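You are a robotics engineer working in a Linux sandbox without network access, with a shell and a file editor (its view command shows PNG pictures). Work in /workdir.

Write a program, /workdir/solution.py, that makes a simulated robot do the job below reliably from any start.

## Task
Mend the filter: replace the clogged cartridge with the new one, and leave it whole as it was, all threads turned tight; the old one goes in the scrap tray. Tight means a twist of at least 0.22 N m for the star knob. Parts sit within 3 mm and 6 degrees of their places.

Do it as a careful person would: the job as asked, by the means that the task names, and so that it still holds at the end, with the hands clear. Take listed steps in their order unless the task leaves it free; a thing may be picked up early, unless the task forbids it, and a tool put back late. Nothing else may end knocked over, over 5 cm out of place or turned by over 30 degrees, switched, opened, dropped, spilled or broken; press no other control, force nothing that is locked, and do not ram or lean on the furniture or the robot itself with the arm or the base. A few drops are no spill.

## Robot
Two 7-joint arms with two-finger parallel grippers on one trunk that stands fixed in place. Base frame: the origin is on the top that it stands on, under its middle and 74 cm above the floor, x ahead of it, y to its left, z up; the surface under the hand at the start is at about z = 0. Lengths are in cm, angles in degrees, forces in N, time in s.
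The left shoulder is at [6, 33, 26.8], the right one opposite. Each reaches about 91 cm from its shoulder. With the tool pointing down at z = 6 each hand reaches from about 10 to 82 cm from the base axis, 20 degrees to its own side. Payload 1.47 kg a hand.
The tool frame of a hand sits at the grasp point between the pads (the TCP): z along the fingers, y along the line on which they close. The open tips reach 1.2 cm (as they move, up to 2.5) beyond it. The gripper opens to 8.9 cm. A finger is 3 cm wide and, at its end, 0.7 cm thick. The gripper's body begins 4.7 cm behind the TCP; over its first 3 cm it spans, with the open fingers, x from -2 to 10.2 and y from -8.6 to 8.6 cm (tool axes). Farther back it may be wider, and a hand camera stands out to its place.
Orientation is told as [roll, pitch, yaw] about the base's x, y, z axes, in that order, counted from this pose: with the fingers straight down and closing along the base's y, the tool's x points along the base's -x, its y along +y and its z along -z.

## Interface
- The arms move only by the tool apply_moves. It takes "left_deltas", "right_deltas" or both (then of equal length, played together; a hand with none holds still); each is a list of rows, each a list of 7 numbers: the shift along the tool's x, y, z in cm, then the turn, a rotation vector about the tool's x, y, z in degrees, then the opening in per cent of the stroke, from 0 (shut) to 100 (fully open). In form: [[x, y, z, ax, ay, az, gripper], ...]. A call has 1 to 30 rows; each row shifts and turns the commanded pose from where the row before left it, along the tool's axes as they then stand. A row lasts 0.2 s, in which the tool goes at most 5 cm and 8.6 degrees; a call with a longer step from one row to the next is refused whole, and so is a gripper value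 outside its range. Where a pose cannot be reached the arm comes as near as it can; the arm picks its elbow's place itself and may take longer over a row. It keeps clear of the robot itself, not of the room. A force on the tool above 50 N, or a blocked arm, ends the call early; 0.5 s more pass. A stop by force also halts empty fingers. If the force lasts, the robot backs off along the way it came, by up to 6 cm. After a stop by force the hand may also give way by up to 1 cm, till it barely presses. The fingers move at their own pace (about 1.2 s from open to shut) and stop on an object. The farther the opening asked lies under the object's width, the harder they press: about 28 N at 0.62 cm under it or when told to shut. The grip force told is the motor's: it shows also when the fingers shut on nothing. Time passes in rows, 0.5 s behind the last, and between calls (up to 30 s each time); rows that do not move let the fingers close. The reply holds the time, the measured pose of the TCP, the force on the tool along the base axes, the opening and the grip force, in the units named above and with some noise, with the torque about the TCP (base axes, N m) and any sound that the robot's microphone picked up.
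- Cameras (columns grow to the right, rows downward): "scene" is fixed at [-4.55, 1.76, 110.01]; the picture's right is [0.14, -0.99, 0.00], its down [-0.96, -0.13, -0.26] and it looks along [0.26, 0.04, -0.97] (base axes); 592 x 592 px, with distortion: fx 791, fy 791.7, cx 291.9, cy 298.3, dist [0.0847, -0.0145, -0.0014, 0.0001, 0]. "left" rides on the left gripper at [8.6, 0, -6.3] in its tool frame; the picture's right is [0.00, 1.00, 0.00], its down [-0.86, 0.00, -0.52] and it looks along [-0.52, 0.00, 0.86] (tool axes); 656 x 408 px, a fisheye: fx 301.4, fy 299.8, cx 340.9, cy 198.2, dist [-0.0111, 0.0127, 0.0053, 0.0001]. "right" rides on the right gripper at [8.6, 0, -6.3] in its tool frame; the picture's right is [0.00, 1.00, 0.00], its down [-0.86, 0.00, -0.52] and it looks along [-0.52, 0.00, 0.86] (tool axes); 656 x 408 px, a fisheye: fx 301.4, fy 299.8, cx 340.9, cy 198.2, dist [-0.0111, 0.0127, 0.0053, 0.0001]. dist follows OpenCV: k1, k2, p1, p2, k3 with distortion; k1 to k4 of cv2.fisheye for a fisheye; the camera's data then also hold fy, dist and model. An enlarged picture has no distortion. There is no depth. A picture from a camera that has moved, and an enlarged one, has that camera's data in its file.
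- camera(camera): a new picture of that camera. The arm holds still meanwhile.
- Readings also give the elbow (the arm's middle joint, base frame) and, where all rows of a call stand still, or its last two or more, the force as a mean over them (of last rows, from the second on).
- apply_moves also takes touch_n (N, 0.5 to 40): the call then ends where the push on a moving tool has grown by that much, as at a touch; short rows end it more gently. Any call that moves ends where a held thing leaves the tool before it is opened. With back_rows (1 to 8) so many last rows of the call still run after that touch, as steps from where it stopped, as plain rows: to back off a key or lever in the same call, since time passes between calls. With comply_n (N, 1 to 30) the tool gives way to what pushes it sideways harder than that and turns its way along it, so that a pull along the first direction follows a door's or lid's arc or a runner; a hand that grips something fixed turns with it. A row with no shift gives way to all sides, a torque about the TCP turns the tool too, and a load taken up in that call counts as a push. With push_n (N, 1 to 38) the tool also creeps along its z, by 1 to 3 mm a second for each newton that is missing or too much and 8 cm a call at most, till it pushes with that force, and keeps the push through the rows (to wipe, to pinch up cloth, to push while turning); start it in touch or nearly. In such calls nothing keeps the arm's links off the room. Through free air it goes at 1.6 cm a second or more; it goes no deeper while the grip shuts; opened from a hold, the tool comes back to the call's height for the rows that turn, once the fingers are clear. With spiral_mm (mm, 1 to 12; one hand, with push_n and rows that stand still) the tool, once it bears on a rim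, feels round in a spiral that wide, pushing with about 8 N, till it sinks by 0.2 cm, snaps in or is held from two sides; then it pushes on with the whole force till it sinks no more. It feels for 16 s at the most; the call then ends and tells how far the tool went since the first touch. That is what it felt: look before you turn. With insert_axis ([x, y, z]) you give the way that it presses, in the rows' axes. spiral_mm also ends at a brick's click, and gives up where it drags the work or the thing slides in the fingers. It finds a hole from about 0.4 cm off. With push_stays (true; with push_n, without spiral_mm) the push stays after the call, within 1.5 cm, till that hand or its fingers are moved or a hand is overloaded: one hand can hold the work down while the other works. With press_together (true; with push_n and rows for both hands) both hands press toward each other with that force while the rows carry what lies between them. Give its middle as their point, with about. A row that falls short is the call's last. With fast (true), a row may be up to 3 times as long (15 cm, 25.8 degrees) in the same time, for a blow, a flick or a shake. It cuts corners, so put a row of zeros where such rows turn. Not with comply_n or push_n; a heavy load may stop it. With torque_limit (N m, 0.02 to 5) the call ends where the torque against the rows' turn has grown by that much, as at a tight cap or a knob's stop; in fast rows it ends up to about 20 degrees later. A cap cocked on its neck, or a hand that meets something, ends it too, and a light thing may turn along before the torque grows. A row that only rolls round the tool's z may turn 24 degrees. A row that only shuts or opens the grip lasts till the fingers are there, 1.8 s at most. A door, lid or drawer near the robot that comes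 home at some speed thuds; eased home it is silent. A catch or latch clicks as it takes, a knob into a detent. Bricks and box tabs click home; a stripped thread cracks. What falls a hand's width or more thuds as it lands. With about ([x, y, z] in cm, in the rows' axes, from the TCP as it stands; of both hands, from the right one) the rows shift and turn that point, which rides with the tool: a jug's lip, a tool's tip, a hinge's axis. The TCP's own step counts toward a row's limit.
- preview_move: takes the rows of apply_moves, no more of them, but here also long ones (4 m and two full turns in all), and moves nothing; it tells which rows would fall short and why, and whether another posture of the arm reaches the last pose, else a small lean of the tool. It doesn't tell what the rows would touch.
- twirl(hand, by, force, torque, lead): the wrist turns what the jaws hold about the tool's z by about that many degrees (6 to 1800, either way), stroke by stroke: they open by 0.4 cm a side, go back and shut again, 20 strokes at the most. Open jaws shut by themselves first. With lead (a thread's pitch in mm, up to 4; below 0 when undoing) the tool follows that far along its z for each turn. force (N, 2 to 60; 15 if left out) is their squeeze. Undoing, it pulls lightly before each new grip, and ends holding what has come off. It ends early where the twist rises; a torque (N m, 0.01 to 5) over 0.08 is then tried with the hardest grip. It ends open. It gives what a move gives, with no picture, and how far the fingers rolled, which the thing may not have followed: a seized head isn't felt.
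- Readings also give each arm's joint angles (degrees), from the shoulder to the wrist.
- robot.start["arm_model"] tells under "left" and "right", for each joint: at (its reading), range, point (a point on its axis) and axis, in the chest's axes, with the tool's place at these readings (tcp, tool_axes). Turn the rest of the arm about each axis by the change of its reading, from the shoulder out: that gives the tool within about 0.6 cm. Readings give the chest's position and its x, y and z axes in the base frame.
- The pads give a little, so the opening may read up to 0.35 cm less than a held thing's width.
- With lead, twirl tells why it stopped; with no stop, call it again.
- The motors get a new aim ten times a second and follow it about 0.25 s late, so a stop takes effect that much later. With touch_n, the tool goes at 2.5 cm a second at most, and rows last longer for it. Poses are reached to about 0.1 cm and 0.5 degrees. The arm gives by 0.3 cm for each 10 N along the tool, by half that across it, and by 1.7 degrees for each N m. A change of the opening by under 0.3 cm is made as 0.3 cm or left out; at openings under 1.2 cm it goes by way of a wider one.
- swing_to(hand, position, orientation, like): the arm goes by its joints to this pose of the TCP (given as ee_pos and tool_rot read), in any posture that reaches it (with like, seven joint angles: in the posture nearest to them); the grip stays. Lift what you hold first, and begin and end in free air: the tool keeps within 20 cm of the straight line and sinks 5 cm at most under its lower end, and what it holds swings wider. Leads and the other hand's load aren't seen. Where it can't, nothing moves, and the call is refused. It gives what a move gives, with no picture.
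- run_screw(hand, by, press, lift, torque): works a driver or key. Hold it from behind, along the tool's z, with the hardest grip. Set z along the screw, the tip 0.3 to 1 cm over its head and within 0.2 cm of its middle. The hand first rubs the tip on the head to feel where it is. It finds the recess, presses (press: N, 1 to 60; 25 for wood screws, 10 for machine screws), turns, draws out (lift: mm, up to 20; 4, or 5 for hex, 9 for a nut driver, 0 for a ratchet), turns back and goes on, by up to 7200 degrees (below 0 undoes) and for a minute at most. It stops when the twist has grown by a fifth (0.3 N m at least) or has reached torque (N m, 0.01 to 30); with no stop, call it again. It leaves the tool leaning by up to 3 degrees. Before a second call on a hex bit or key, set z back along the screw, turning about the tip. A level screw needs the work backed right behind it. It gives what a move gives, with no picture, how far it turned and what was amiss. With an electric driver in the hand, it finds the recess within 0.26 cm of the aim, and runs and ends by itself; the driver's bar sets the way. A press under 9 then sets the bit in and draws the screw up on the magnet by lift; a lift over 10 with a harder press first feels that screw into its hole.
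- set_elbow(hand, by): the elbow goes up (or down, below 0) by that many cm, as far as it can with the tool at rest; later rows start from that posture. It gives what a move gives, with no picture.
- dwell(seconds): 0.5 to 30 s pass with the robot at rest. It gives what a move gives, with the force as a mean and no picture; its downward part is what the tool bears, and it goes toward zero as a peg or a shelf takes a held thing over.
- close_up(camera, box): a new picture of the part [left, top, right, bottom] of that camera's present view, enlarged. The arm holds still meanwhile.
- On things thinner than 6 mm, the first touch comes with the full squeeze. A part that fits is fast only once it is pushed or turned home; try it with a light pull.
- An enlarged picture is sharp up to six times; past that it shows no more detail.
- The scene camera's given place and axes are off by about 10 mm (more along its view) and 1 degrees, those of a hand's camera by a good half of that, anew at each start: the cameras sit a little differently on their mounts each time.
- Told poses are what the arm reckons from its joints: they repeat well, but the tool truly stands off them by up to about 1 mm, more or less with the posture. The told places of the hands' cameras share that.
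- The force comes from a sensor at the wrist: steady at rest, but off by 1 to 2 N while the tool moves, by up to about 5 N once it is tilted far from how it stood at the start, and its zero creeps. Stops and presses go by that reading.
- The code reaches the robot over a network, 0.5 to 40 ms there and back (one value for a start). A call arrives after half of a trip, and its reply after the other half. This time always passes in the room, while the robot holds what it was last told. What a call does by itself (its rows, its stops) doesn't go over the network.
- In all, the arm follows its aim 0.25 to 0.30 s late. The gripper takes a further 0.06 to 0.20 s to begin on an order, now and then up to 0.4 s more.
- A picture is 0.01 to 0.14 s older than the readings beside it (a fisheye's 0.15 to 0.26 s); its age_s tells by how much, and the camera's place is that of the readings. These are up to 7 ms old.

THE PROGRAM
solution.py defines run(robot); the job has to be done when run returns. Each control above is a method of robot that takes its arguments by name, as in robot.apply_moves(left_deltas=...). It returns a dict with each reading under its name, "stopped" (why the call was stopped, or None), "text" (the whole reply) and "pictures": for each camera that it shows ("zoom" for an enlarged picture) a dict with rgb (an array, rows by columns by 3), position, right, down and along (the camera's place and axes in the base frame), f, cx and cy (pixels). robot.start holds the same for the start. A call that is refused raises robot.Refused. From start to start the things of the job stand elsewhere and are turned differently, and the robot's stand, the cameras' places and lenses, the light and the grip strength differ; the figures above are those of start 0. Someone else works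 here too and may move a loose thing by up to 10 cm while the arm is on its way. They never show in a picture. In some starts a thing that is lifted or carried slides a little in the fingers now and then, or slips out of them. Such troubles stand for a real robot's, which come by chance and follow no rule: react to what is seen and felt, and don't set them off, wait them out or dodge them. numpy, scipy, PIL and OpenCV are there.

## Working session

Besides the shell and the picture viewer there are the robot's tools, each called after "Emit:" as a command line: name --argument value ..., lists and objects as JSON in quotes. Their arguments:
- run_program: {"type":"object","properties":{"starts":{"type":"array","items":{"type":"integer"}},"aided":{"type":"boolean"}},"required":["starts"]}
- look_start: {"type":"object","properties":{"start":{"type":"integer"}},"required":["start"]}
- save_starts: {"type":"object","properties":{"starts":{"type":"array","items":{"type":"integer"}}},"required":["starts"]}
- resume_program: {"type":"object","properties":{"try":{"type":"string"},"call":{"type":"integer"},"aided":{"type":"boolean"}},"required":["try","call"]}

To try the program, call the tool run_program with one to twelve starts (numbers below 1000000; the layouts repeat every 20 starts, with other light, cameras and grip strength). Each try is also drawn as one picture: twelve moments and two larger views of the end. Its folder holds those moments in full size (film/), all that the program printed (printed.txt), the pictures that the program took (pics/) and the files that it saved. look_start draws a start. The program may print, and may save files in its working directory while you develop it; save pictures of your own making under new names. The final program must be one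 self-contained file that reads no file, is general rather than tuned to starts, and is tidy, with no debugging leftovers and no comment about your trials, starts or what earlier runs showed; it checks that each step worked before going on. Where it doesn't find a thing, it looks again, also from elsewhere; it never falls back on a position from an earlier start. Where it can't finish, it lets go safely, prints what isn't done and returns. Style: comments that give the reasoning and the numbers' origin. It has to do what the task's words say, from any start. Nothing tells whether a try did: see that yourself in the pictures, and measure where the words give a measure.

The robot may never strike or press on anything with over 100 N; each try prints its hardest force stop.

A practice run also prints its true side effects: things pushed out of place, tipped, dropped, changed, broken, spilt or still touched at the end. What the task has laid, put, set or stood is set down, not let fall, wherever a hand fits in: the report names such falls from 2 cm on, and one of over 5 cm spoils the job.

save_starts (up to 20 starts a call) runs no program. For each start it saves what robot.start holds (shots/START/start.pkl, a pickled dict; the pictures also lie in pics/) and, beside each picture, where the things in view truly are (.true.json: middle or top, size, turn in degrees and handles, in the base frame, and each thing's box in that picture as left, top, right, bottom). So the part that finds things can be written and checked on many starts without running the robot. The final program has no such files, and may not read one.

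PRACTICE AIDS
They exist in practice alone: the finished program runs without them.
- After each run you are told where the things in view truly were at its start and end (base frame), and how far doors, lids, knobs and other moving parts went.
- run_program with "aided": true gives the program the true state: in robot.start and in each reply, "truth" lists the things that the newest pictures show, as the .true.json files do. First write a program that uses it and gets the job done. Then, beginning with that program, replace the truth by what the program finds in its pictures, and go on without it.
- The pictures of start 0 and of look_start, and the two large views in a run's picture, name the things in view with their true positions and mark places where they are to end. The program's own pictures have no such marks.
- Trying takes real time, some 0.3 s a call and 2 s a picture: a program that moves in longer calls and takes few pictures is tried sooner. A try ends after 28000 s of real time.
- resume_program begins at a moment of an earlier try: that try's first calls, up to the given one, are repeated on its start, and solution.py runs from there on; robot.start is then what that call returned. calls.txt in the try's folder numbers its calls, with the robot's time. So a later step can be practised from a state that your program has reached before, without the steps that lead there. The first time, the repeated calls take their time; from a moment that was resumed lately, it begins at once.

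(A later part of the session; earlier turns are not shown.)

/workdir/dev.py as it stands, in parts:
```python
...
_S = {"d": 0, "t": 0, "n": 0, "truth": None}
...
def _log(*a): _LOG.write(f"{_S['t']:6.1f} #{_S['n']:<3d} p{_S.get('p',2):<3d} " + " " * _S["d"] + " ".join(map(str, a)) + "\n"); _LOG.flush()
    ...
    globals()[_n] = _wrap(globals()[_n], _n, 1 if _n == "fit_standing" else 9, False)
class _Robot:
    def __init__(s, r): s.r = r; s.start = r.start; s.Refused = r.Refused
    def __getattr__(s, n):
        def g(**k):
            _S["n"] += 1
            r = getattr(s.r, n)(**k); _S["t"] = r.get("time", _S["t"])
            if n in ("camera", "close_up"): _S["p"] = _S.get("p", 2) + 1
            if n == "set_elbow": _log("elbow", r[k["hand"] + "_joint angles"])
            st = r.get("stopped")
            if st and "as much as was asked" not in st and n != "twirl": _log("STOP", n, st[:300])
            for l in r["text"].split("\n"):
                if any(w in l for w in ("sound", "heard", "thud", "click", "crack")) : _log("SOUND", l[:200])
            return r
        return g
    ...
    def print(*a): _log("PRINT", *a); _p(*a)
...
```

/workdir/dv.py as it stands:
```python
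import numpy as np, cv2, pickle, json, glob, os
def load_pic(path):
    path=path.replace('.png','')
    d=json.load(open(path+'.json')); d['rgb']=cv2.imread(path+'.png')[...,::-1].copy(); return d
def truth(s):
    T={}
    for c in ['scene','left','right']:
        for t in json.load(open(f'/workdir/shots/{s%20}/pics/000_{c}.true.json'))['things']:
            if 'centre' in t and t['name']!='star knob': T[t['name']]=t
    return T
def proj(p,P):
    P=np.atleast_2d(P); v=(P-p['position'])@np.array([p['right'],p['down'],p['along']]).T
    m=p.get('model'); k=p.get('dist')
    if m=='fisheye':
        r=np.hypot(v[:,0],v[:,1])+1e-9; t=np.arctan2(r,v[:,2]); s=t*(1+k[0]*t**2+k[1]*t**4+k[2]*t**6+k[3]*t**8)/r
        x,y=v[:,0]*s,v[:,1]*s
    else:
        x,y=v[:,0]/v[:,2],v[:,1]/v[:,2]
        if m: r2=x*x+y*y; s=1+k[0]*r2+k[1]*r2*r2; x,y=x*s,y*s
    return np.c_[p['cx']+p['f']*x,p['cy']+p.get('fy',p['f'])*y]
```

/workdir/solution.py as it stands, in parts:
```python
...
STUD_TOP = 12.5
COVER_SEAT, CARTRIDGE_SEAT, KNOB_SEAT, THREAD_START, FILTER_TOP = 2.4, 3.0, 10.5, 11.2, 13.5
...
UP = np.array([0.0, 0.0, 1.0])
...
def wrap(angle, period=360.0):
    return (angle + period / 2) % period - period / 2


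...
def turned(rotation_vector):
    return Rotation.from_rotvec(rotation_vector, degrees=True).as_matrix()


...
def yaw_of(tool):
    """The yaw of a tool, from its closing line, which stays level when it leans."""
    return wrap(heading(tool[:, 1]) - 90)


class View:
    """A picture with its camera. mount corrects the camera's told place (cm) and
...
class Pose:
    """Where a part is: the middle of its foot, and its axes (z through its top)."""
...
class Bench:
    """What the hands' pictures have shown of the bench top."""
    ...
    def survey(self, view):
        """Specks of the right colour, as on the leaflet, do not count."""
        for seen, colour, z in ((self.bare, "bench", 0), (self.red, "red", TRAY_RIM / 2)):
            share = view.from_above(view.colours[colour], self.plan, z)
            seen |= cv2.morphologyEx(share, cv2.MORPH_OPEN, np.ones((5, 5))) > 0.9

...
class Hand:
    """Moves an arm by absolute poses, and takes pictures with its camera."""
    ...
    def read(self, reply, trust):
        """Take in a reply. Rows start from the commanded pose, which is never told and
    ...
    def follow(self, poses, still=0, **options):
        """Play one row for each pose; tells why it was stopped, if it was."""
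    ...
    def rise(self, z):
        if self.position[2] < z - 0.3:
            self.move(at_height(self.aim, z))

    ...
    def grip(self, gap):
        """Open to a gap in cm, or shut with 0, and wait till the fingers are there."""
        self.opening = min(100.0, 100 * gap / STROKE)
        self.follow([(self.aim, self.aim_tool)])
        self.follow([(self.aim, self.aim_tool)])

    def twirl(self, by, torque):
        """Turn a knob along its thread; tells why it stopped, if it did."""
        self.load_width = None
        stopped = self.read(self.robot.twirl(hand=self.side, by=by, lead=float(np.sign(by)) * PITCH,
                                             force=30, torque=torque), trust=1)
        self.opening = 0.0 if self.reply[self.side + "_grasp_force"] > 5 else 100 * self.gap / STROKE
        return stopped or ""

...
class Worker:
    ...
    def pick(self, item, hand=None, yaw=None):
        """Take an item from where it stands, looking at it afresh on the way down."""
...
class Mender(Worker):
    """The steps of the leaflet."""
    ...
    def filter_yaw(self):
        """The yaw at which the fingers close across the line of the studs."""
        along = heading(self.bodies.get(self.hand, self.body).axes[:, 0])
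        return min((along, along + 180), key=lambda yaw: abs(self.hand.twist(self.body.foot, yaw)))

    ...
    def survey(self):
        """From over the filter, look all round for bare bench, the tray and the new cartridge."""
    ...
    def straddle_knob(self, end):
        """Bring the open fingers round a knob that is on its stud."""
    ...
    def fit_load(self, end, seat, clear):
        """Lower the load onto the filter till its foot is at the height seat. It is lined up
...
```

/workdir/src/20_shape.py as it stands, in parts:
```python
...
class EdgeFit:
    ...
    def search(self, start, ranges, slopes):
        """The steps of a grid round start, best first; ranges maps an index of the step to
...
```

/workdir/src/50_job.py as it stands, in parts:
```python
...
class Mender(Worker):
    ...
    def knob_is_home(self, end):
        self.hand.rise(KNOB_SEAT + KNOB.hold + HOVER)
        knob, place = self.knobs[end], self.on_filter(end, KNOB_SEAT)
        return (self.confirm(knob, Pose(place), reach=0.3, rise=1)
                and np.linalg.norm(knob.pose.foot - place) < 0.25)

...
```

Emit:
run_program --starts '[0,1,2,3,4,5,6,7,8,9,11,18]' --aided true

```text
start 0: the program ran to its end; ended at 1418 s after 464 calls; force stops 0; side effects: none; picture: runs/014_start0/film.png
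truly, at the start (base frame, cm): cartridge middle [34.2, 32.8, 3.2], turned 28.0 degrees; filter cover middle [29.0, 12.0, 7.7], turned -90.0 degrees; star knob middle [29.0, 18.2, 12.0], turned -90.0 degrees; star knob middle [29.0, 5.8, 12.0], turned -90.0 degrees; clogged cartridge middle [29.0, 12.0, 6.2], turned -90.0 degrees; scrap tray top [21.6, -13.9, 0.4], turned -72.0 degrees; leaflet middle [54.5, 0.7, 13.3], turned -73.0 degrees; scrap tray middle [21.6, -13.9, 1.5], turned -72.0 degrees
truly, at the end (base frame, cm): cartridge middle [29.0, 12.0, 6.2], turned -61.0 degrees; filter cover middle [29.0, 12.0, 7.7], turned -90.0 degrees; star knob middle [29.0, 18.2, 12.0], turned -143.0 degrees; star knob middle [29.0, 5.8, 12.0], turned -5.0 degrees; clogged cartridge middle [21.2, -13.0, 3.6], turned -130.0 degrees; scrap tray top [21.6, -13.9, 0.4], turned -72.0 degrees; white strainer block middle [25.5, -80.5, 0.7], turned -90.0 degrees

start 1: the program ran to its end; ended at 1391 s after 441 calls; force stops 0; side effects: none; picture: runs/014_start1/film.png
truly, at the start (base frame, cm): cartridge middle [23.1, -16.8, 3.2], turned 68.0 degrees; filter cover middle [53.0, -6.0, 7.7], turned 0.0 degrees; star knob middle [46.8, -6.0, 12.0], turned 0.0 degrees; star knob middle [59.2, -6.0, 12.0], turned 0.0 degrees; clogged cartridge middle [53.0, -6.0, 6.2], turned 0.0 degrees; scrap tray top [73.2, -16.0, 0.4], turned -26.0 degrees; leaflet middle [59.2, 23.1, 13.3], turned 18.0 degrees
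truly, at the end (base frame, cm): cartridge middle [53.0, -6.0, 6.2], turned 44.0 degrees; filter cover middle [53.0, -6.0, 7.7], turned 0.0 degrees; star knob middle [46.8, -6.0, 12.0], turned -111.0 degrees; star knob middle [59.2, -6.0, 12.0], turned 72.0 degrees; clogged cartridge middle [69.9, -16.1, 3.6], turned 15.0 degrees; scrap tray top [73.2, -16.0, 0.4], turned -26.0 degrees

start 2: the program ran to its end; ended at 1436 s after 436 calls; force stops 0; side effects: none; picture: runs/014_start2/film.png
truly, at the start (base frame, cm): cartridge middle [23.3, 11.6, 3.2], turned -44.0 degrees; filter cover middle [29.0, -3.0, 7.7], turned -90.0 degrees; star knob middle [29.0, 3.2, 12.0], turned -90.0 degrees; star knob middle [29.0, -9.2, 12.0], turned -90.0 degrees; clogged cartridge middle [29.0, -3.0, 6.2], turned -90.0 degrees; scrap tray top [33.7, -29.1, 0.4], turned -92.0 degrees; leaflet middle [59.2, -13.3, 13.3], turned -98.0 degrees; scrap tray middle [33.7, -29.1, 1.5], turned -92.0 degrees
truly, at the end (base frame, cm): cartridge middle [29.0, -3.0, 6.2], turned 137.0 degrees; filter cover middle [29.0, -2.9, 7.7], turned -90.0 degrees; star knob middle [29.0, 3.2, 12.0], turned 97.0 degrees; star knob middle [29.0, -9.2, 12.0], turned 99.0 degrees; clogged cartridge middle [33.3, -30.0, 3.6], turned -175.0 degrees; scrap tray top [33.7, -29.1, 0.4], turned -92.0 degrees

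start 3: the program ran to its end; ended at 1412 s after 468 calls; force stops 0; side effects: none; picture: runs/014_start3/film.png
truly, at the start (base frame, cm): cartridge middle [36.2, 16.7, 3.2], turned 149.0 degrees; filter cover middle [24.0, 7.0, 7.7], turned -90.0 degrees; star knob middle [24.0, 13.2, 12.0], turned -90.0 degrees; star knob middle [24.0, 0.8, 12.0], turned -90.0 degrees; clogged cartridge middle [24.0, 7.0, 6.2], turned -90.0 degrees; scrap tray top [19.9, -18.3, 0.4], turned -101.0 degrees; leaflet middle [56.8, 10.9, 13.3], turned -84.0 degrees; scrap tray middle [19.9, -18.3, 1.5], turned -101.0 degrees
truly, at the end (base frame, cm): cartridge middle [24.0, 7.0, 6.2], turned 87.0 degrees; filter cover middle [24.0, 6.9, 7.7], turned -90.0 degrees; star knob middle [24.0, 13.2, 12.0], turned -154.0 degrees; star knob middle [24.0, 0.8, 12.0], turned 38.0 degrees; clogged cartridge middle [20.2, -16.9, 3.6], turned -135.0 degrees; scrap tray top [19.9, -18.3, 0.4], turned -101.0 degrees; white strainer block middle [20.5, -85.5, 0.7], turned -90.0 degrees

start 4: the program ran to its end; ended at 693 s after 327 calls; force stops 0; side effects: none; picture: runs/014_start4/film.png
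truly, at the start (base frame, cm): cartridge middle [37.0, 27.9, 3.2], turned -174.0 degrees; filter cover middle [29.0, 12.0, 7.7], turned -90.0 degrees; star knob middle [29.0, 18.2, 12.0], turned -90.0 degrees; star knob middle [29.0, 5.8, 12.0], turned -90.0 degrees; clogged cartridge middle [29.0, 12.0, 6.2], turned -90.0 degrees; scrap tray top [20.6, -15.0, 0.4], turned -84.0 degrees; scrap tray middle [20.6, -15.0, 1.5], turned -84.0 degrees; leaflet middle [58.3, 17.3, 13.3], turned -107.0 degrees
truly, at the end (base frame, cm): cartridge middle [37.0, 27.9, 3.2], turned -174.0 degrees; filter cover middle [29.0, 12.0, 7.7], turned -90.0 degrees; star knob middle [29.0, 18.2, 12.0], turned -90.0 degrees; star knob middle [30.3, -8.3, 1.5], turned 39.0 degrees; clogged cartridge middle [29.0, 12.0, 6.2], turned -90.0 degrees; scrap tray top [20.6, -15.0, 0.4], turned -84.0 degrees; white strainer block middle [25.5, -80.5, 0.7], turned -90.0 degrees
Stopped: a star knob is nowhere to be seen. Not done: take the first knob off; take the second knob off; take the cover off; put the clogged cartridge in the tray; seat the new cartridge; put the cover on; screw the first knob on; screw the second knob on; check that both knobs are tight.

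start 5: the program ran to its end; ended at 100 s after 63 calls; force stops 0; side effects: none; picture: runs/014_start5/film.png
truly, at the start (base frame, cm): cartridge middle [17.3, 10.7, 3.2], turned 130.0 degrees; filter cover middle [29.0, 2.0, 7.7], turned -90.0 degrees; star knob middle [29.0, 8.2, 12.0], turned -90.0 degrees; star knob middle [29.0, -4.2, 12.0], turned -90.0 degrees; clogged cartridge middle [29.0, 2.0, 6.2], turned -90.0 degrees; scrap tray top [22.2, -25.7, 0.4], turned -67.0 degrees; leaflet middle [54.1, 2.2, 13.3], turned -105.0 degrees; scrap tray middle [22.2, -25.7, 1.5], turned -67.0 degrees
truly, at the end (base frame, cm): cartridge middle [17.3, 10.7, 3.2], turned 130.0 degrees; filter cover middle [29.0, 2.0, 7.7], turned -90.0 degrees; star knob middle [29.0, 8.2, 12.0], turned -90.0 degrees; star knob middle [29.0, -4.2, 12.0], turned -90.0 degrees; clogged cartridge middle [29.0, 2.0, 6.2], turned -90.0 degrees; scrap tray top [22.2, -25.7, 0.4], turned -67.0 degrees
Stopped: the left arm cannot get to [14. 64. 38.]: it found no way there; nothing moved. Not done: find the filter, the new cartridge and the tray; take the first knob off; take the second knob off; take the cover off; put the clogged cartridge in the tray; seat the new cartridge; put the cover on; screw the first knob on; screw the second knob on; check that both knobs are tight.

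start 6: the program ran to its end; ended at 1399 s after 451 calls; force stops 0; side effects: none; picture: runs/014_start6/film.png
truly, at the start (base frame, cm): cartridge middle [23.3, 28.2, 3.2], turned -108.0 degrees; filter cover middle [29.0, 12.0, 7.7], turned -90.0 degrees; star knob middle [29.0, 18.2, 12.0], turned -90.0 degrees; star knob middle [29.0, 5.8, 12.0], turned -90.0 degrees; clogged cartridge middle [29.0, 12.0, 6.2], turned -90.0 degrees; scrap tray top [17.4, -15.0, 0.4], turned -74.0 degrees; leaflet middle [56.2, 1.3, 13.3], turned -98.0 degrees
truly, at the end (base frame, cm): cartridge middle [29.0, 12.0, 6.2], turned 98.0 degrees; filter cover middle [29.0, 12.0, 7.7], turned -90.0 degrees; star knob middle [29.0, 18.2, 12.0], turned -113.0 degrees; star knob middle [29.0, 5.8, 12.0], turned 143.0 degrees; clogged cartridge middle [17.2, -13.8, 3.6], turned -123.0 degrees; scrap tray top [17.4, -15.0, 0.4], turned -74.0 degrees; white strainer block middle [25.5, -80.5, 0.7], turned -90.0 degrees

start 7: the program ran to its end; ended at 932 s after 377 calls; force stops 0; side effects: none; picture: runs/014_start7/film.png
truly, at the start (base frame, cm): cartridge middle [24.0, 44.7, 3.2], turned -17.0 degrees; filter cover middle [29.0, 12.0, 7.7], turned -90.0 degrees; star knob middle [29.0, 18.2, 12.0], turned -90.0 degrees; star knob middle [29.0, 5.8, 12.0], turned -90.0 degrees; clogged cartridge middle [29.0, 12.0, 6.2], turned -90.0 degrees; scrap tray top [30.3, -7.6, 0.4], turned -87.0 degrees; scrap tray middle [30.3, -7.6, 1.5], turned -87.0 degrees; leaflet middle [61.5, 21.0, 13.3], turned -85.0 degrees
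truly, at the end (base frame, cm): cartridge middle [24.0, 44.7, 3.2], turned -17.0 degrees; filter cover middle [29.0, 12.0, 7.7], turned -90.0 degrees; star knob middle [32.0, 30.9, 1.5], turned -144.0 degrees; star knob middle [54.1, -9.4, 1.7], turned -159.0 degrees; clogged cartridge middle [29.0, 12.0, 6.2], turned -90.0 degrees; scrap tray top [30.3, -7.6, 0.4], turned -87.0 degrees; white strainer block middle [25.5, -80.5, 0.7], turned -90.0 degrees
Stopped: a star knob is nowhere to be seen. Not done: take the second knob off; take the cover off; put the clogged cartridge in the tray; seat the new cartridge; put the cover on; screw the first knob on; screw the second knob on; check that both knobs are tight.

start 8: the program ran to its end; ended at 1390 s after 447 calls; force stops 0; side effects: none; picture: runs/014_start8/film.png
truly, at the start (base frame, cm): cartridge middle [29.8, 33.4, 3.2], turned -90.0 degrees; filter cover middle [24.0, 7.0, 7.7], turned -90.0 degrees; star knob middle [24.0, 13.2, 12.0], turned -90.0 degrees; star knob middle [24.0, 0.8, 12.0], turned -90.0 degrees; clogged cartridge middle [24.0, 7.0, 6.2], turned -90.0 degrees; scrap tray top [24.7, -20.9, 0.4], turned -121.0 degrees; leaflet middle [59.4, -3.3, 13.3], turned -91.0 degrees; scrap tray middle [24.7, -20.9, 1.5], turned -121.0 degrees
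truly, at the end (base frame, cm): cartridge middle [24.0, 7.0, 6.2], turned 179.0 degrees; filter cover middle [23.9, 7.0, 7.7], turned -90.0 degrees; star knob middle [24.0, 13.2, 12.0], turned 89.0 degrees; star knob middle [24.0, 0.8, 12.1], turned -95.0 degrees; clogged cartridge middle [25.1, -20.0, 3.6], turned -150.0 degrees; scrap tray top [24.7, -20.9, 0.4], turned -121.0 degrees; white strainer block middle [20.5, -85.5, 0.7], turned -90.0 degrees

start 9: the program ran to its end; ended at 2133 s after 971 calls; force stops 0; side effects: none; picture: runs/014_start9/film.png
truly, at the start (base frame, cm): cartridge middle [32.4, 34.8, 3.2], turned -7.0 degrees; filter cover middle [29.0, 7.0, 7.7], turned -90.0 degrees; star knob middle [29.0, 13.2, 12.0], turned -90.0 degrees; star knob middle [29.0, 0.8, 12.0], turned -90.0 degrees; clogged cartridge middle [29.0, 7.0, 6.2], turned -90.0 degrees; scrap tray top [24.5, -20.5, 0.4], turned -121.0 degrees; leaflet middle [57.8, 4.5, 13.3], turned -95.0 degrees; scrap tray middle [24.5, -20.5, 1.5], turned -121.0 degrees
truly, at the end (base frame, cm): cartridge middle [29.0, 7.0, 6.2], turned -21.0 degrees; filter cover middle [41.6, 38.7, 3.8], turned 20.0 degrees; star knob middle [44.3, 33.3, 1.6], turned -177.0 degrees; star knob middle [37.0, 24.9, 1.5], turned -167.0 degrees; clogged cartridge middle [25.2, -19.9, 3.6], turned -147.0 degrees; white strainer block middle [25.5, -85.5, 0.7], turned -90.0 degrees
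Stopped: the cover cannot be gripped. Not done: put the cover on; screw the first knob on; screw the second knob on; check that both knobs are tight.

start 11: the program ran to its end; ended at 1599 s after 605 calls; force stops 0; side effects: none; picture: runs/014_start11/film.png
truly, at the start (base frame, cm): cartridge middle [18.9, 21.5, 3.2], turned 49.0 degrees; filter cover middle [29.0, 7.0, 7.7], turned -90.0 degrees; star knob middle [29.0, 13.2, 12.0], turned -90.0 degrees; star knob middle [29.0, 0.8, 12.0], turned -90.0 degrees; clogged cartridge middle [29.0, 7.0, 6.2], turned -90.0 degrees; scrap tray top [29.3, -17.8, 0.4], turned -96.0 degrees; leaflet middle [49.5, 19.7, 13.3], turned -99.0 degrees; scrap tray middle [29.3, -17.8, 1.5], turned -96.0 degrees
truly, at the end (base frame, cm): cartridge middle [29.0, 7.0, 6.2], turned -141.0 degrees; filter cover middle [29.0, 7.0, 7.7], turned -90.0 degrees; star knob middle [29.0, 13.2, 12.1], turned 120.0 degrees; star knob middle [29.0, 0.8, 12.0], turned 5.0 degrees; clogged cartridge middle [29.0, -16.8, 3.6], turned -151.0 degrees; scrap tray top [29.3, -17.8, 0.4], turned -96.0 degrees; white strainer block middle [25.5, -85.5, 0.7], turned -90.0 degrees

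start 18: the program ran to its end; ended at 1503 s after 500 calls; force stops 0; side effects: none; picture: runs/014_start18/film.png
truly, at the start (base frame, cm): cartridge middle [16.7, 23.1, 3.2], turned -67.0 degrees; filter cover middle [24.0, -8.0, 7.7], turned -90.0 degrees; star knob middle [24.0, -1.8, 12.0], turned -90.0 degrees; star knob middle [24.0, -14.2, 12.0], turned -90.0 degrees; clogged cartridge middle [24.0, -8.0, 6.2], turned -90.0 degrees; scrap tray top [24.7, -32.1, 0.4], turned -97.0 degrees; leaflet middle [58.8, 3.4, 13.3], turned -88.0 degrees; scrap tray middle [24.7, -32.1, 1.5], turned -97.0 degrees
truly, at the end (base frame, cm): cartridge middle [24.0, -8.0, 6.2], turned -6.0 degrees; filter cover middle [24.0, -8.1, 7.7], turned 90.0 degrees; star knob middle [24.0, -1.8, 12.0], turned -115.0 degrees; star knob middle [24.0, -14.2, 12.0], turned 51.0 degrees; clogged cartridge middle [24.1, -30.9, 3.6], turned -171.0 degrees; scrap tray top [24.7, -32.1, 0.4], turned -97.0 degrees
```

```bash
cd /workdir; cat > ev <<'E'
#!/bin/bash
# events of a run number
for d in /workdir/runs/$1_start*; do r=$(basename $d); echo "== $r $(tail -1 $d/log.txt | cut -c1-60)"; /workdir/lg $r ${2:-150} | grep -E "STOP|SOUND|PRINT|search\(|search_tray\(|well_held\(\) -> False|check_load\(\) -> False|fit_load -> False|fit_part -> False|stand -> False|knob_is_home.*False|Traceback|!! (swing|pick|fd)" | grep -v "search(cover, (.*2.40, rise" | head -${3:-14}; done
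E
chmod +x ev; ./ev 014 150 12
```

```text
== 014_start0 1418.3 #464 p87  END cpu 37.059097054
 871.1 #326 p63  search(cover, ([42.93, 46.08, 0.0]))
== 014_start1 1390.7 #441 p84  END cpu 35.507165244
== 014_start11 1599.2 #605 p105 END cpu 43.585591022
 824.9 #303 p58  well_held() -> False 
 858.0 #327 p63  fit_load -> False 
 858.0 #327 p63  fit_part -> False 
1238.5 #464 p84  search(star, ([45.07, -14.2, 0.0]))
1332.5 #527 p92  well_held() -> False 
1366.0 #553 p97  fit_load -> False 
== 014_start18 1502.8 #500 p89  END cpu 37.727629096
 884.9 #327 p63  fit_load -> False 
 884.9 #327 p63  fit_part -> False 
== 014_start2 1435.6 #436 p80  END cpu 34.649387674
== 014_start3 1412.4 #468 p85  END cpu 36.640980274
 867.9 #332 p63  search(cover, ([31.05, 41.01, 0.0]))
== 014_start4  692.6 #327 p108 END cpu 32.317521754
 394.6 #117 p27  STOP apply_moves stopped in row 27 (left hand): the held thing left the tool; the commanded pose is now the measured one
 394.6 #117 p27  SOUND heard: thud
 397.4 #119 p27  search(star, ([32.75, -3.07, 22.97]))
 689.1 #326 p108 PRINT Stopped: a star knob is nowhere to be seen. Not done: take the first knob off; take the second knob off; take the cover off; pu
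== 014_start5   99.6 #63  p19  END cpu 6.706051758
  96.3 #62  p19  !! swing Trouble the left arm cannot get to [14. 64. 38.]: it found no way there; nothing moved
  96.3 #62  p19  PRINT Stopped: the left arm cannot get to [14. 64. 38.]: it found no way there; nothing moved. Not done: find the filter, the new car
== 014_start6 1398.7 #451 p80  END cpu 34.011568391
== 014_start7  932.1 #377 p118 END cpu 37.762890285
 638.3 #167 p35  search(star, ([46.08, -9.1, 6.02]))
 928.7 #376 p118 PRINT Stopped: a star knob is nowhere to be seen. Not done: take the second knob off; take the cover off; put the clogged cartridge i
== 014_start8 1389.9 #447 p80  END cpu 33.934869174
== 014_start9 2133.3 #971 p242 END cpu 64.543257855
 857.2 #326 p62  STOP apply_moves stopped in row 5 (left hand): the held thing left the tool; the commanded pose is now the measured one
 859.9 #328 p62  search(cover, ([37.01, 47.94, 21.65]))
1019.3 #409 p84  search(cover, ([49.86, 59.01, 0.0]))
1245.0 #525 p118  search(cover, ([43.02, 23.81, 0.0]))
1471.7 #641 p151  search(cover, ([43.11, 23.36, 0.0]))
1640.9 #726 p174  search(cover, ([42.21, 29.34, 0.0]))
1810.6 #812 p197  search(cover, ([42.34, 28.88, 0.0]))
1978.7 #895 p220  search(cover, ([42.31, 28.96, 0.0]))
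2129.9 #970 p242  !! pick Trouble the cover cannot be gripped
2129.9 #970 p242 PRINT Stopped: the cover cannot be gripped. Not done: put the cover on; screw the first knob on; screw the second knob on; check that
```

```bash
cd /workdir; ./lg 014_start0 | grep -B4 -A7 "search(cover, (\[42"; echo; ./lg 014_start7 | grep -B14 -A2 "search(star"; echo; ./lg 014_start9 | grep -B12 -A3 "STOP"; echo; ./lg 014_start5 | tail -14; echo; ./lg 014_start11 | grep -B8 -A6 "search(star"; ./lg 014_start11 | grep -B5  "well_held() -> False"
```

```text
 861.1 #316 p61  fd(10.80, 0.50) -> False [42.95, 46.1, 10.79] gap 4.88
 862.1 #318 p62  fs blue -> (P[43.53, 45.45, 0.0] spin 173.1, 0.28) 
 870.1 #324 p62  fd(18.30, 0.50) -> False [42.91, 46.15, 18.21] gap 4.83
 871.1 #326 p63  fs blue -> (P[41.84, 47.15, 0.0] spin -164.1, 0.23) 
 871.1 #326 p63  search(cover, ([42.93, 46.08, 0.0]))
 876.8 #332 p65  fs blue -> (P[47.33, 42.41, -0.0] spin -160.1, 0.88) 
 883.1 #336 p65  fd(18.30, 0.50) -> False [47.33, 42.35, 18.23] gap 4.88
 884.1 #338 p66  fs blue -> (P[47.35, 42.45, -0.0] spin -160.1, 0.87) 
 892.0 #343 p66  fd(10.80, 0.50) -> False [47.35, 42.47, 10.81] gap 4.88
 893.0 #345 p67  fs blue -> (P[47.34, 42.46, -0.0] spin -160.1, 0.76) 
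 898.4 #349 p67  fit_part(cover, 2.40, 10.90)
 898.4 #349 p67  fit_load(0, 2.40, 10.90)

 425.0 #145 p33  fs dark -> (P[28.99, 5.84, 10.58] spin -29.9, 0.85) 
 428.8 #146 p33  fd(13.38, 0.50) -> False [29.07, 5.89, 13.41] gap 5.05
 499.9 #150 p33  twirl(-1800, torque=0.80) ->  [28.98, 5.83, 13.79] gap 5.05 rolled -960.0
 562.4 #151 p33  twirl(-1800, torque=0.80) ->  [28.93, 5.82, 14.16] gap 5.05 rolled -720.0
 609.8 #152 p33  twirl(-1800, torque=0.80) -> it has come off its thread and is still held [28.93, 5.82, 14.83] gap 3.35 rolled -540.0
 609.8 #152 p33  set_aside()
 622.4 #156 p33  elbow [40.3, 21.9, 7.6, 88.2, -3.1, 70.5, 2.1]
 625.4 #161 p35  fh 0.89 
 625.4 #161 p35  check_load() -> True held P[-0.05, -0.04, 3.05] tilt 0.5 spin -179.9 lean 0.4 gap 3.35
 634.6 #164 p35  fd(6.05, 0.50) -> False [46.09, -9.11, 6.05] gap 3.27
 634.6 #164 p35  stand([46.0, -9.0, 0.0], 133.62)
 635.6 #165 p35  !! check_load Slipped 
 635.6 #165 p35  !! stand Slipped 
 635.6 #165 p35  !! set_aside Slipped 
 638.3 #167 p35  search(star, ([46.08, -9.1, 6.02]))
 638.3 #167 p35  park(left)
 644.7 #169 p35  swing([14.27, 63.9, 38.0], tool(-105)) [14.22, 63.88, 37.97] gap 8.88

 822.1 #300 p59  fit_load -> True 
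 822.1 #300 p59  let_go()
 827.0 #305 p60  fs pale -> (P[29.02, 7.03, 2.95] spin -14.0, 0.85) 
 827.0 #305 p60  fit_part -> True 
 827.0 #305 p60  put_cover_on()
 827.0 #305 p60  pick(cover)
 838.8 #310 p60  fd(18.30, 0.50) -> False [36.92, 47.94, 18.33] gap 4.88
 839.8 #312 p61  fs blue -> (P[36.99, 47.96, 0.0] spin -154.4, 0.89) 
 847.6 #317 p61  fd(10.80, 0.50) -> False [36.9, 47.96, 10.76] gap 4.88
 848.6 #319 p62  fs blue -> (P[36.98, 48.0, 0.0] spin -154.4, 0.79) 
 855.8 #325 p62  fit_part(cover, 2.40, 10.90)
 855.8 #325 p62  fit_load(0, 2.40, 10.90)
 857.2 #326 p62  STOP apply_moves stopped in row 5 (left hand): the held thing left the tool; the commanded pose is now the measured one
 857.2 #326 p62  !! fit_load Slipped 
 857.2 #326 p62  !! fit_part Slipped 
 859.9 #328 p62  search(cover, ([37.01, 47.94, 21.65]))

  76.1 #47  p14  fs pale -> (P[25.38, -2.67, 0.0] spin 0.0, 0.34) 
  77.4 #49  p15  fs pale -> (P[40.22, 56.42, 0.0] spin 0.0, 0.07) 
  83.1 #52  p16  spot_tray(.) -> False [23.0, -28.0, 0.4]
  84.2 #54  p17  fs pale -> (P[17.27, 10.67, 0.0] spin 0.0, 0.94) 
  89.9 #57  p18  spot_tray(.) -> True [22.0, -27.0, 0.4]
  95.2 #59  p18  elbow [24.0, -20.1, 24.3, 116.6, 8.3, 81.8, 127.4]
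  96.3 #61  p19  spot_tray(.) -> True [22.0, -27.0, 0.4]
  96.3 #61  p19  park(left)
  96.3 #62  p19  !! swing Trouble the left arm cannot get to [14. 64. 38.]: it found no way there; nothing moved
  96.3 #62  p19  !! park Trouble the left arm cannot get to [14. 64. 38.]: it found no way there; nothing moved
  96.3 #62  p19  PRINT Stopped: the left arm cannot get to [14. 64. 38.]: it found no way there; nothing moved. Not done: find the filter, the new cartridge and the tray;
  96.3 #62  p19  park(left)
  99.6 #63  p19  swing([14.27, 63.9, 38.0], tool(-105)) [14.2, 63.9, 37.96] gap 8.87
  99.6 #63  p19  END cpu 6.706051758

1210.5 #446 p81  elbow [-7.1, -8.0, 31.7, 123.8, 5.0, 63.1, -3.8]
1218.0 #449 p81  fd(10.30, 0.50) -> False [44.94, -13.93, 10.45] gap 5.8
1219.0 #451 p82  fs dark -> (P[45.07, -14.2, 0.0] spin 128.3, 0.92) 
1224.0 #453 p82  fd(2.80, 0.50) -> False [45.05, -14.19, 2.88] gap 5.8
1225.0 #455 p83  fs dark -> (P[45.79, -14.76, 0.0] spin 155.1, 0.22) 
1230.4 #459 p83  elbow [-5.6, -7.9, 29.9, 124.0, 4.7, 62.9, -3.9]
1237.5 #462 p83  fd(10.30, 0.50) -> False [45.05, -14.2, 10.19] gap 5.8
1238.5 #464 p84  fs dark -> (P[44.08, -13.66, 0.0] spin 126.2, 0.11) 
1238.5 #464 p84  search(star, ([45.07, -14.2, 0.0]))
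1243.5 #467 p84  elbow [-7.8, -10.5, 30.3, 108.2, 5.1, 80.8, -4.6]
1245.6 #471 p86  fs dark -> (P[44.11, -5.9, 0.0] spin 127.8, 0.93) 
1251.4 #473 p86  elbow [-6.8, -0.2, 42.1, 116.6, 0.4, 63.9, 99.8]
1258.6 #476 p86  fd(10.30, 0.50) -> False [44.03, -5.93, 10.27] gap 5.8
1259.6 #478 p87  fs dark -> (P[44.13, -5.8, 0.0] spin 127.8, 0.91) 
1264.4 #480 p87  fd(2.80, 0.50) -> True [44.17, -5.8, 4.08] gap 5.8
 818.1 #299 p57  fh 0.80 
 818.1 #299 p57  check_load() -> True held P[0.06, 0.11, 6.97] tilt 0.8 spin 98.4 lean 0.6 gap 4.95
 823.9 #301 p57  fd(13.47, 0.50) -> False [29.09, 7.03, 13.36] gap 4.95
 824.9 #303 p58  fh 0.80 
 824.9 #303 p58  check_load() -> True held P[0.06, 0.11, 6.95] tilt 0.8 spin 98.3 lean 0.6 gap 4.95
 824.9 #303 p58  well_held() -> False 
--
1327.0 #523 p91  fh 0.90 
1327.0 #523 p91  check_load() -> True held P[-0.26, -0.01, 2.77] tilt 0.2 spin 167.5 lean 0.1 gap 3.27
1331.5 #525 p91  fd(16.77, 0.50) -> False [29.11, 13.27, 16.72] gap 3.27
1332.5 #527 p92  fh 0.89 
1332.5 #527 p92  check_load() -> True held P[-0.28, -0.02, 2.75] tilt 0.2 spin 167.7 lean 0.0 gap 3.27
1332.5 #527 p92  well_held() -> False 
```

```bash
cd /workdir; for d in runs/014_start*; do echo -n "$(basename $d | cut -c10-) "; grep -o "held P\[[^]]*\].*lean [-0-9.]*" $d/log.txt | sed 's/held P\[\([^,]*\), [^,]*, \([^]]*\)\].*lean \(.*\)/\2/' | awk '{printf "%.1f ",$1}'; echo; done; grep -h "fit_held" runs/014_start*/log.txt | sed 's/.*, \([0-9.]*\)) *$/\1/' | sort -n | head -12 | tr '\n' ' '; echo; grep -h "twirl(1800" runs/014_start{0,8,11}/log.txt | cut -c1-170 | sed 's/  */ /g; s/the twist at the wrist//'
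```

```text
0 2.8 2.8 2.8 2.8 2.8 2.8 10.8 10.8 10.8 5.5 5.5 5.5 5.5 5.5 5.5 10.8 10.9 10.8 10.9 10.9 2.7 2.7 2.7 2.8 2.8 2.8 
1 3.1 3.1 3.1 3.0 3.1 3.0 11.1 11.1 11.1 5.5 5.6 5.6 5.5 5.5 5.5 11.1 11.1 11.1 2.8 2.8 2.8 2.8 2.9 2.8 
11 3.0 3.0 3.0 3.1 3.0 3.1 10.8 10.8 10.8 5.5 5.5 5.5 7.0 7.0 6.9 6.9 6.9 5.5 5.5 5.5 10.8 10.8 10.8 2.8 2.8 2.8 2.8 2.8 2.8 2.8 2.8 2.7 2.7 2.7 
18 2.7 2.7 2.7 2.7 2.7 2.7 10.8 10.8 10.8 5.5 5.5 5.4 5.2 5.2 5.2 5.5 5.5 5.6 10.9 10.9 10.8 2.8 2.8 2.8 2.8 2.8 2.8 
2 3.0 3.0 3.0 3.1 3.1 3.1 10.8 10.8 10.8 5.5 5.6 5.5 5.5 5.5 5.5 10.8 10.8 10.8 2.8 2.8 2.8 2.8 2.8 2.8 
3 3.1 3.2 3.1 3.2 3.2 3.2 10.8 10.8 10.8 5.5 5.5 5.5 5.4 5.5 5.5 10.8 10.8 10.8 2.7 2.7 2.7 2.8 2.8 2.8 
4 
5 
6 2.9 2.9 2.9 3.0 3.0 2.9 10.8 10.7 10.7 5.5 5.5 5.5 5.5 5.5 5.5 10.8 10.8 10.8 2.8 2.8 2.8 2.8 2.8 2.7 
7 3.0 3.0 3.0 3.0 
8 2.8 2.8 2.8 2.8 2.8 2.7 10.8 10.8 10.8 5.5 5.5 5.5 5.5 5.5 5.5 10.8 10.8 10.8 2.8 2.8 2.8 2.8 2.8 2.8 
9 2.7 2.8 2.7 3.0 3.0 3.0 10.9 10.9 10.9 5.5 5.5 5.5 5.5 5.5 5.5 
0.69 0.72 0.73 0.73 0.73 0.74 0.75 0.75 0.75 0.75 0.76 0.76 
1066.0 #410 p78 twirl(1800, 0.35) -> [29.03, 5.76, 13.77] gap 5.04 rolled 1020.0
1131.2 #411 p78 twirl(1800, 0.35) -> [28.95, 5.82, 13.45] gap 5.04 rolled 900.0
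1169.6 #412 p78 twirl(1800, 0.35) ->  rose to the torque asked for [28.97, 5.76, 13.36] gap 4.96 rolled 315.0
1288.8 #444 p84 twirl(1800, 0.35) -> [29.0, 18.17, 13.59] gap 5.04 rolled 1050.0
1355.7 #445 p84 twirl(1800, 0.35) -> [28.97, 18.17, 13.28] gap 5.04 rolled 900.0
1383.5 #446 p84 twirl(1800, 0.35) ->  rose to the torque asked for [29.0, 18.23, 13.21] gap 5.04 rolled 62.0
1410.5 #459 p86 twirl(1800, 0.35) ->  rose to the torque asked for [28.97, 5.74, 13.33] gap 4.96 rolled 1.0
1030.0 #389 p71 twirl(1800, 0.35) -> [24.02, 13.21, 13.77] gap 4.83 rolled 1070.0
1095.1 #390 p71 twirl(1800, 0.35) -> [24.03, 13.24, 13.58] gap 4.89 rolled 900.0
1132.7 #391 p71 twirl(1800, 0.35) ->  rose to the torque asked for [24.03, 13.19, 13.55] gap 4.89 rolled 283.0
1256.8 #427 p77 twirl(1800, 0.35) -> [24.01, 0.79, 13.67] gap 5.04 rolled 1020.0
1325.8 #428 p77 twirl(1800, 0.35) -> [23.94, 0.85, 13.36] gap 5.04 rolled 900.0
1353.3 #429 p77 twirl(1800, 0.35) ->  rose to the torque asked for [24.02, 0.8, 13.38] gap 5.04 rolled 60.0
1382.2 #442 p79 twirl(1800, 0.35) ->  rose to the torque asked for [24.01, 13.21, 13.29] gap 4.95 rolled 9.0
1093.1 #437 p80 twirl(1800, 0.35) -> [29.04, 0.76, 13.7] gap 4.88 rolled 1020.0
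1157.6 #438 p80 twirl(1800, 0.35) -> [29.0, 0.77, 13.36] gap 4.88 rolled 900.0
1195.9 #439 p80 twirl(1800, 0.35) ->  rose to the torque asked for [29.0, 0.75, 13.22] gap 4.88 rolled 311.0
1475.7 #583 p102 twirl(1800, 0.35) -> [29.09, 13.16, 13.69] gap 4.85 rolled 1080.0
1553.4 #584 p102 twirl(1800, 0.35) ->  rose to the torque asked for [29.08, 13.17, 13.41] gap 4.92 rolled 826.0
1592.2 #600 p104 twirl(1800, 0.35) ->  rose to the torque asked for [29.05, 0.84, 13.23] gap 4.95 rolled 1.0
```

```bash
cd /workdir; for s in 0 1 2 3 6 8 11 18; do echo -n "$s: "; ./lg 014_start$s | sed -n '/screw_knob_on/,$p' | grep -E "lower ->|twirl|fs dark.* 1[01]\.[0-9]*\] spin|fd\(1[34]\.[0-9]*, 0.20" | sed -E 's/.*lower -> ([-0-9.]*).*/L\1/; s/.*twirl.*, ([0-9.]*)\] gap.*rolled ([-0-9.]*)\.0/\2@\1/; s/.*fs dark.*, ([0-9.]*)\] spin.*/z=\1 |/; s/.*fd\(.*, ([0-9.]*)\] gap.*/t\1/' | tr '\n' ' '; echo; done; python -c "
import json; print([t for t in json.load(open('shots/0/pics/000_scene.true.json'))['things'] if 'knob' in t['name']][0])"; cat runs/014_start0/printed.txt | head; ./lg 014_start0 | sed -n '/screw_knob_on(-1/,$p' | sed -n '12,30p'
```

```text
0: t14.02 L0.08 1020@13.77 900@13.45 315@13.36 z=10.51 | t14.05 L0.10 1050@13.59 900@13.28 62@13.21 z=10.64 | z=10.51 | 1@13.33 z=10.51 | 
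1: t14.05 L0.06 1040@13.77 518@13.59 649@13.31 z=10.48 | t14.07 L0.05 1030@13.64 890@13.36 182@13.26 z=10.56 | z=10.51 | 1@13.3 z=10.52 | 
2: t14.04 L0.09 1010@13.76 900@13.4 293@13.27 z=10.55 | t14.07 L0.10 1070@13.82 900@13.64 130@13.55 1@13.54 z=10.51 | z=10.55 | 0@13.3 z=10.52 | 
3: t14.02 L0.08 1020@13.62 900@13.2 283@13.15 z=10.56 | t14.06 L0.09 1070@13.69 900@13.43 132@13.38 z=10.56 | z=10.59 | 1@13.45 z=10.53 | 
6: t14.05 L0.10 1080@13.6 900@13.24 283@13.09 z=10.5 | t14.02 L0.09 1050@13.63 900@13.25 46@13.19 z=10.63 | z=10.56 | 0@13.32 z=10.59 | 
8: t14.07 L0.10 1070@13.77 900@13.58 283@13.55 z=10.49 | t14.05 L0.06 1020@13.67 900@13.36 60@13.38 z=10.63 | z=10.52 | 9@13.29 z=10.51 | 
11: t14.07 L0.06 1020@13.7 900@13.36 311@13.22 z=10.48 | L0.02 t14.02 L0.08 1080@13.69 826@13.41 z=10.61 | z=10.5 | 1@13.23 z=10.49 | 
18: t14.02 L0.05 1070@13.79 900@13.65 232@13.6 z=10.51 | t14.02 L0.05 1130@13.7 900@13.33 165@13.27 z=10.55 | z=10.51 | 21@13.31 z=10.51 | 
{'name': 'star knob', 'centre': [29.0, 18.2, 12.0], 'size': [3.4, 3.4, 3.0], 'yaw': -90.0, 'tilt': 0, 'foot_top_z': [10.5, 13.5], 'box': [192, 213, 221, 241]}
1213.5 #439 p83  check_load() -> True held P[-0.06, -0.08, 2.75] tilt 0.3 spin 179.8 lean -0.3 gap 3.36
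1213.5 #439 p83  well_held() -> True 
1213.5 #439 p83  lower([29.06, 18.2, 11.2], 89.95, 14.00)
1218.7 #441 p83  fd(13.45, 0.20) -> True [28.98, 18.14, 14.05] gap 3.36
1219.7 #443 p84  fh 0.88 
1219.7 #443 p84  check_load() -> True held P[0.01, -0.08, 2.75] tilt 0.8 spin -180.0 lean -0.8 gap 3.36
1219.7 #443 p84  lower -> 0.10 
1219.7 #443 p84  fit_load -> True 
1288.8 #444 p84  twirl(1800, 0.35) ->  [29.0, 18.17, 13.59] gap 5.04 rolled 1050.0
1355.7 #445 p84  twirl(1800, 0.35) ->  [28.97, 18.17, 13.28] gap 5.04 rolled 900.0
1383.5 #446 p84  twirl(1800, 0.35) -> the twist at the wrist rose to the torque asked for [29.0, 18.23, 13.21] gap 5.04 rolled 62.0
1385.8 #449 p85  fs dark -> (P[29.05, 18.16, 10.64] spin -23.0, 0.89) 
1385.8 #449 p85  knob_is_home(-1) -> True 
1385.8 #449 p85  check_knobs()
1392.8 #456 p86  fs dark -> (P[29.04, 5.77, 10.51] spin -5.8, 0.92) 
1396.6 #457 p86  fd(13.31, 0.50) -> False [29.07, 5.8, 13.31] gap 5.04
1410.5 #459 p86  twirl(1800, 0.35) -> the twist at the wrist rose to the torque asked for [28.97, 5.74, 13.33] gap 4.96 rolled 1.0
1412.8 #462 p87  fs dark -> (P[29.04, 5.79, 10.51] spin -5.7, 0.92) 
1412.8 #462 p87  knob_is_home(1) -> True 
```

```bash
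cd /workdir; cat > mkres.py <<'E'
"""mkres.py RUN CALL body.py -> solution.py for a resume: rebuilds the Mender's state."""
import sys,glob,re,base64,pickle,zlib,os
for f in sorted(glob.glob('/workdir/src/*.py')): exec(open(f).read())
from dv import *
run_,call,body=sys.argv[1],int(sys.argv[2]),sys.argv[3]
S=[f for f in glob.glob(f'runs/{run_}/state_*.pkl') if int(f.split('_')[-1][:-4])<=call]
if S: st=pickle.load(open(max(S,key=lambda f:int(f.split('_')[-1][:-4])),'rb'))
else:
    L=open(f'runs/{run_}/log.txt').read().split('\n'); st={'mount':{},'bodies':{},'items':[None]*5,'hand':None}
    pics=sorted(glob.glob(f'runs/{run_}/pics/*.png')); b=Bench()
    for l in L:
        m=re.search(r'p(\d+) +calibrate -> None P\[(.*?)\] tilt 0.0 spin (\S+) \[(.*)\]',l)
        if m:
            side=[p for p in pics[int(m[1]):] if 'zoom' not in p][0].split('_')[-1][:-4]
            st['mount'][side]=np.array(m[4].split(),float); st['bodies'][side]=(eval(m[2]),turned(UP*float(m[3])))
        m=re.search(r'spot_tray.*True (\[.*\])',l)
        if m: st['tray']=np.array(eval(m[1]))
    for p in [p for p in pics[4:40] if 'zoom' not in p][:9]: b.survey(View(load_pic(p),st['mount'][p.split('_')[-1][:-4]]))
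    st['bare'],st['red']=b.bare,b.red
blob=base64.b64encode(zlib.compress(pickle.dumps(st))).decode()
src=''.join(open(f).read() for f in sorted(glob.glob('src/*.py')))+open('dev.py').read()
src+=f'''
import base64,zlib
def _run(robot):
    st=_pk.loads(zlib.decompress(base64.b64decode("{blob}")))
    _S["n"]={call}
    m=Mender(robot); H={{h.side:h for h in m.hands}}
    lens=_pk.loads(zlib.decompress(base64.b64decode(_LENS)))
    for s,h in H.items():
        h.lens,h.lens_tool=lens[s]
        h.lens["rgb"]=np.zeros((408,656,3),np.uint8)
        if s in st["mount"]: h.mount=st["mount"][s]
        if s in st["bodies"]: m.body=m.bodies[h]=Pose(*st["bodies"][s])
    m.bench.bare,m.bench.red,m.tray=st["bare"],st["red"],st["tray"]
    for it,p in zip(m.items,st["items"]): it.pose=p and Pose(*p)
    m.hand=H.get(st["hand"])
    body(m,H,robot)
'''
lens={}
s0=pickle.load(open(f'shots/{int(run_.split("start")[1])%20}/start.pkl','rb'))
if 'lens' in st: lens=st['lens']
else:
    class R: start=s0
    for s in('left','right'):
        h=Hand(R,s); lens[s]=({k:v for k,v in h.lens.items() if k!='rgb'},h.lens_tool)
src+='_LENS="'+base64.b64encode(zlib.compress(pickle.dumps(lens))).decode()+'"\n'+open(body).read()
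open('solution.py','w').write(src)
E
python - <<'E'
s=open('/workdir/dev.py').read()
s=s.replace('''class _Robot:''','''def _dump(m):
    P = lambda p: p and (p.foot, p.axes)
    _pk.dump(dict(mount={h.side: h.mount for h in m.hands}, bodies={h.side: P(b) for h, b in m.bodies.items()}, bare=m.bench.bare, red=m.bench.red,
                  tray=m.tray, items=[P(i.pose) for i in m.items], hand=m.hand and m.hand.side,
                  lens={h.side: ({k: v for k, v in h.lens.items() if k != "rgb"}, h.lens_tool) for h in m.hands}), open(f"state_{_S['n']}.pkl", "wb"))
def _dumping(f):
    def g(self, *a, **k):
        _dump(self); return f(self, *a, **k)
    return g
for _n in ("search", "pick", "unscrew", "fit_load"): setattr(Mender, _n, _dumping(getattr(Mender, _n)))
class _Robot:''')
open('/workdir/dev.py','w').write(s)
E
./lg 014_start0 | grep -E "screw_knob_on|fs dark.*, -?0.0\]|fit_load -> True" ; cat > e1.py <<'E'
def curve(m,h,sign,n,tag):
    h.grip(0); o=[]
    for i in range(n):
        h.follow([(h.aim,h.aim_tool@turned([0,0,sign*3]))],still=2)
        o.append((round(wrap(yaw_of(h.tool)-m.filter_yaw())),h.reply['left_ft_torque'][2]))
        if sign>0 and abs(o[-1][1])>0.4: break
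    _log(tag,o); h.grip(5)
def body(m,H,robot):
    h=m.hand=H['left']; h.opening=0
    def tw(t):
        tot=0
        for _ in range(6):
            s=h.twirl(1800,t); tot+=h.reply['fingers rolled']
            if s: break
        _log('TOTAL',t,tot,[(x['name'][:8],x['foot_top_z'],x['tilt']) for x in h.reply.get('truth',[]) if 'knob' in x['name'] or 'cover' in x['name']])
    tw(0.05); m.knob_is_home(1)
    m.knobs[-1].pose=Pose([45,33,0]); m.pick(m.knobs[-1]); m.fit_load(-1,THREAD_START,STUD_TOP+1.5); m.load=None
    tw(0.05); m.knob_is_home(-1)
    for e,t in((1,0.15),(-1,0.15),(1,0.35),(-1,0.35),(1,0.35)):
        if not(e==1 and t==0.15) or True: m.straddle_knob(e)
        tw(t); m.knob_is_home(e)
    for e in(1,-1):
        m.straddle_knob(e); curve(m,h,-1,14,'undo'); h.rise(22)
E
python mkres.py 014_start0 409 e1.py
```

```text
 422.4 #143 p32  fs dark -> (P[44.98, 33.0, 0.0] spin -179.6, 0.89) 
 650.3 #177 p38  fs dark -> (P[30.02, 43.97, -0.0] spin -96.5, 0.90) 
 838.0 #301 p59  fit_load -> True 
 944.2 #376 p72  fit_load -> True 
 949.3 #381 p73  screw_knob_on(1)
 964.7 #388 p74  fs dark -> (P[30.04, 43.99, -0.0] spin -96.4, 0.90) 
 970.5 #392 p75  fs dark -> (P[30.03, 44.0, -0.0] spin -96.5, 0.88) 
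 997.4 #409 p78  fit_load -> True 
1171.9 #415 p79  screw_knob_on(-1)
1188.1 #422 p80  fs dark -> (P[45.01, 33.03, 0.0] spin -179.6, 0.90) 
1193.9 #426 p81  fs dark -> (P[44.99, 32.99, 0.0] spin -179.6, 0.89) 
1219.7 #443 p84  fit_load -> True 
```

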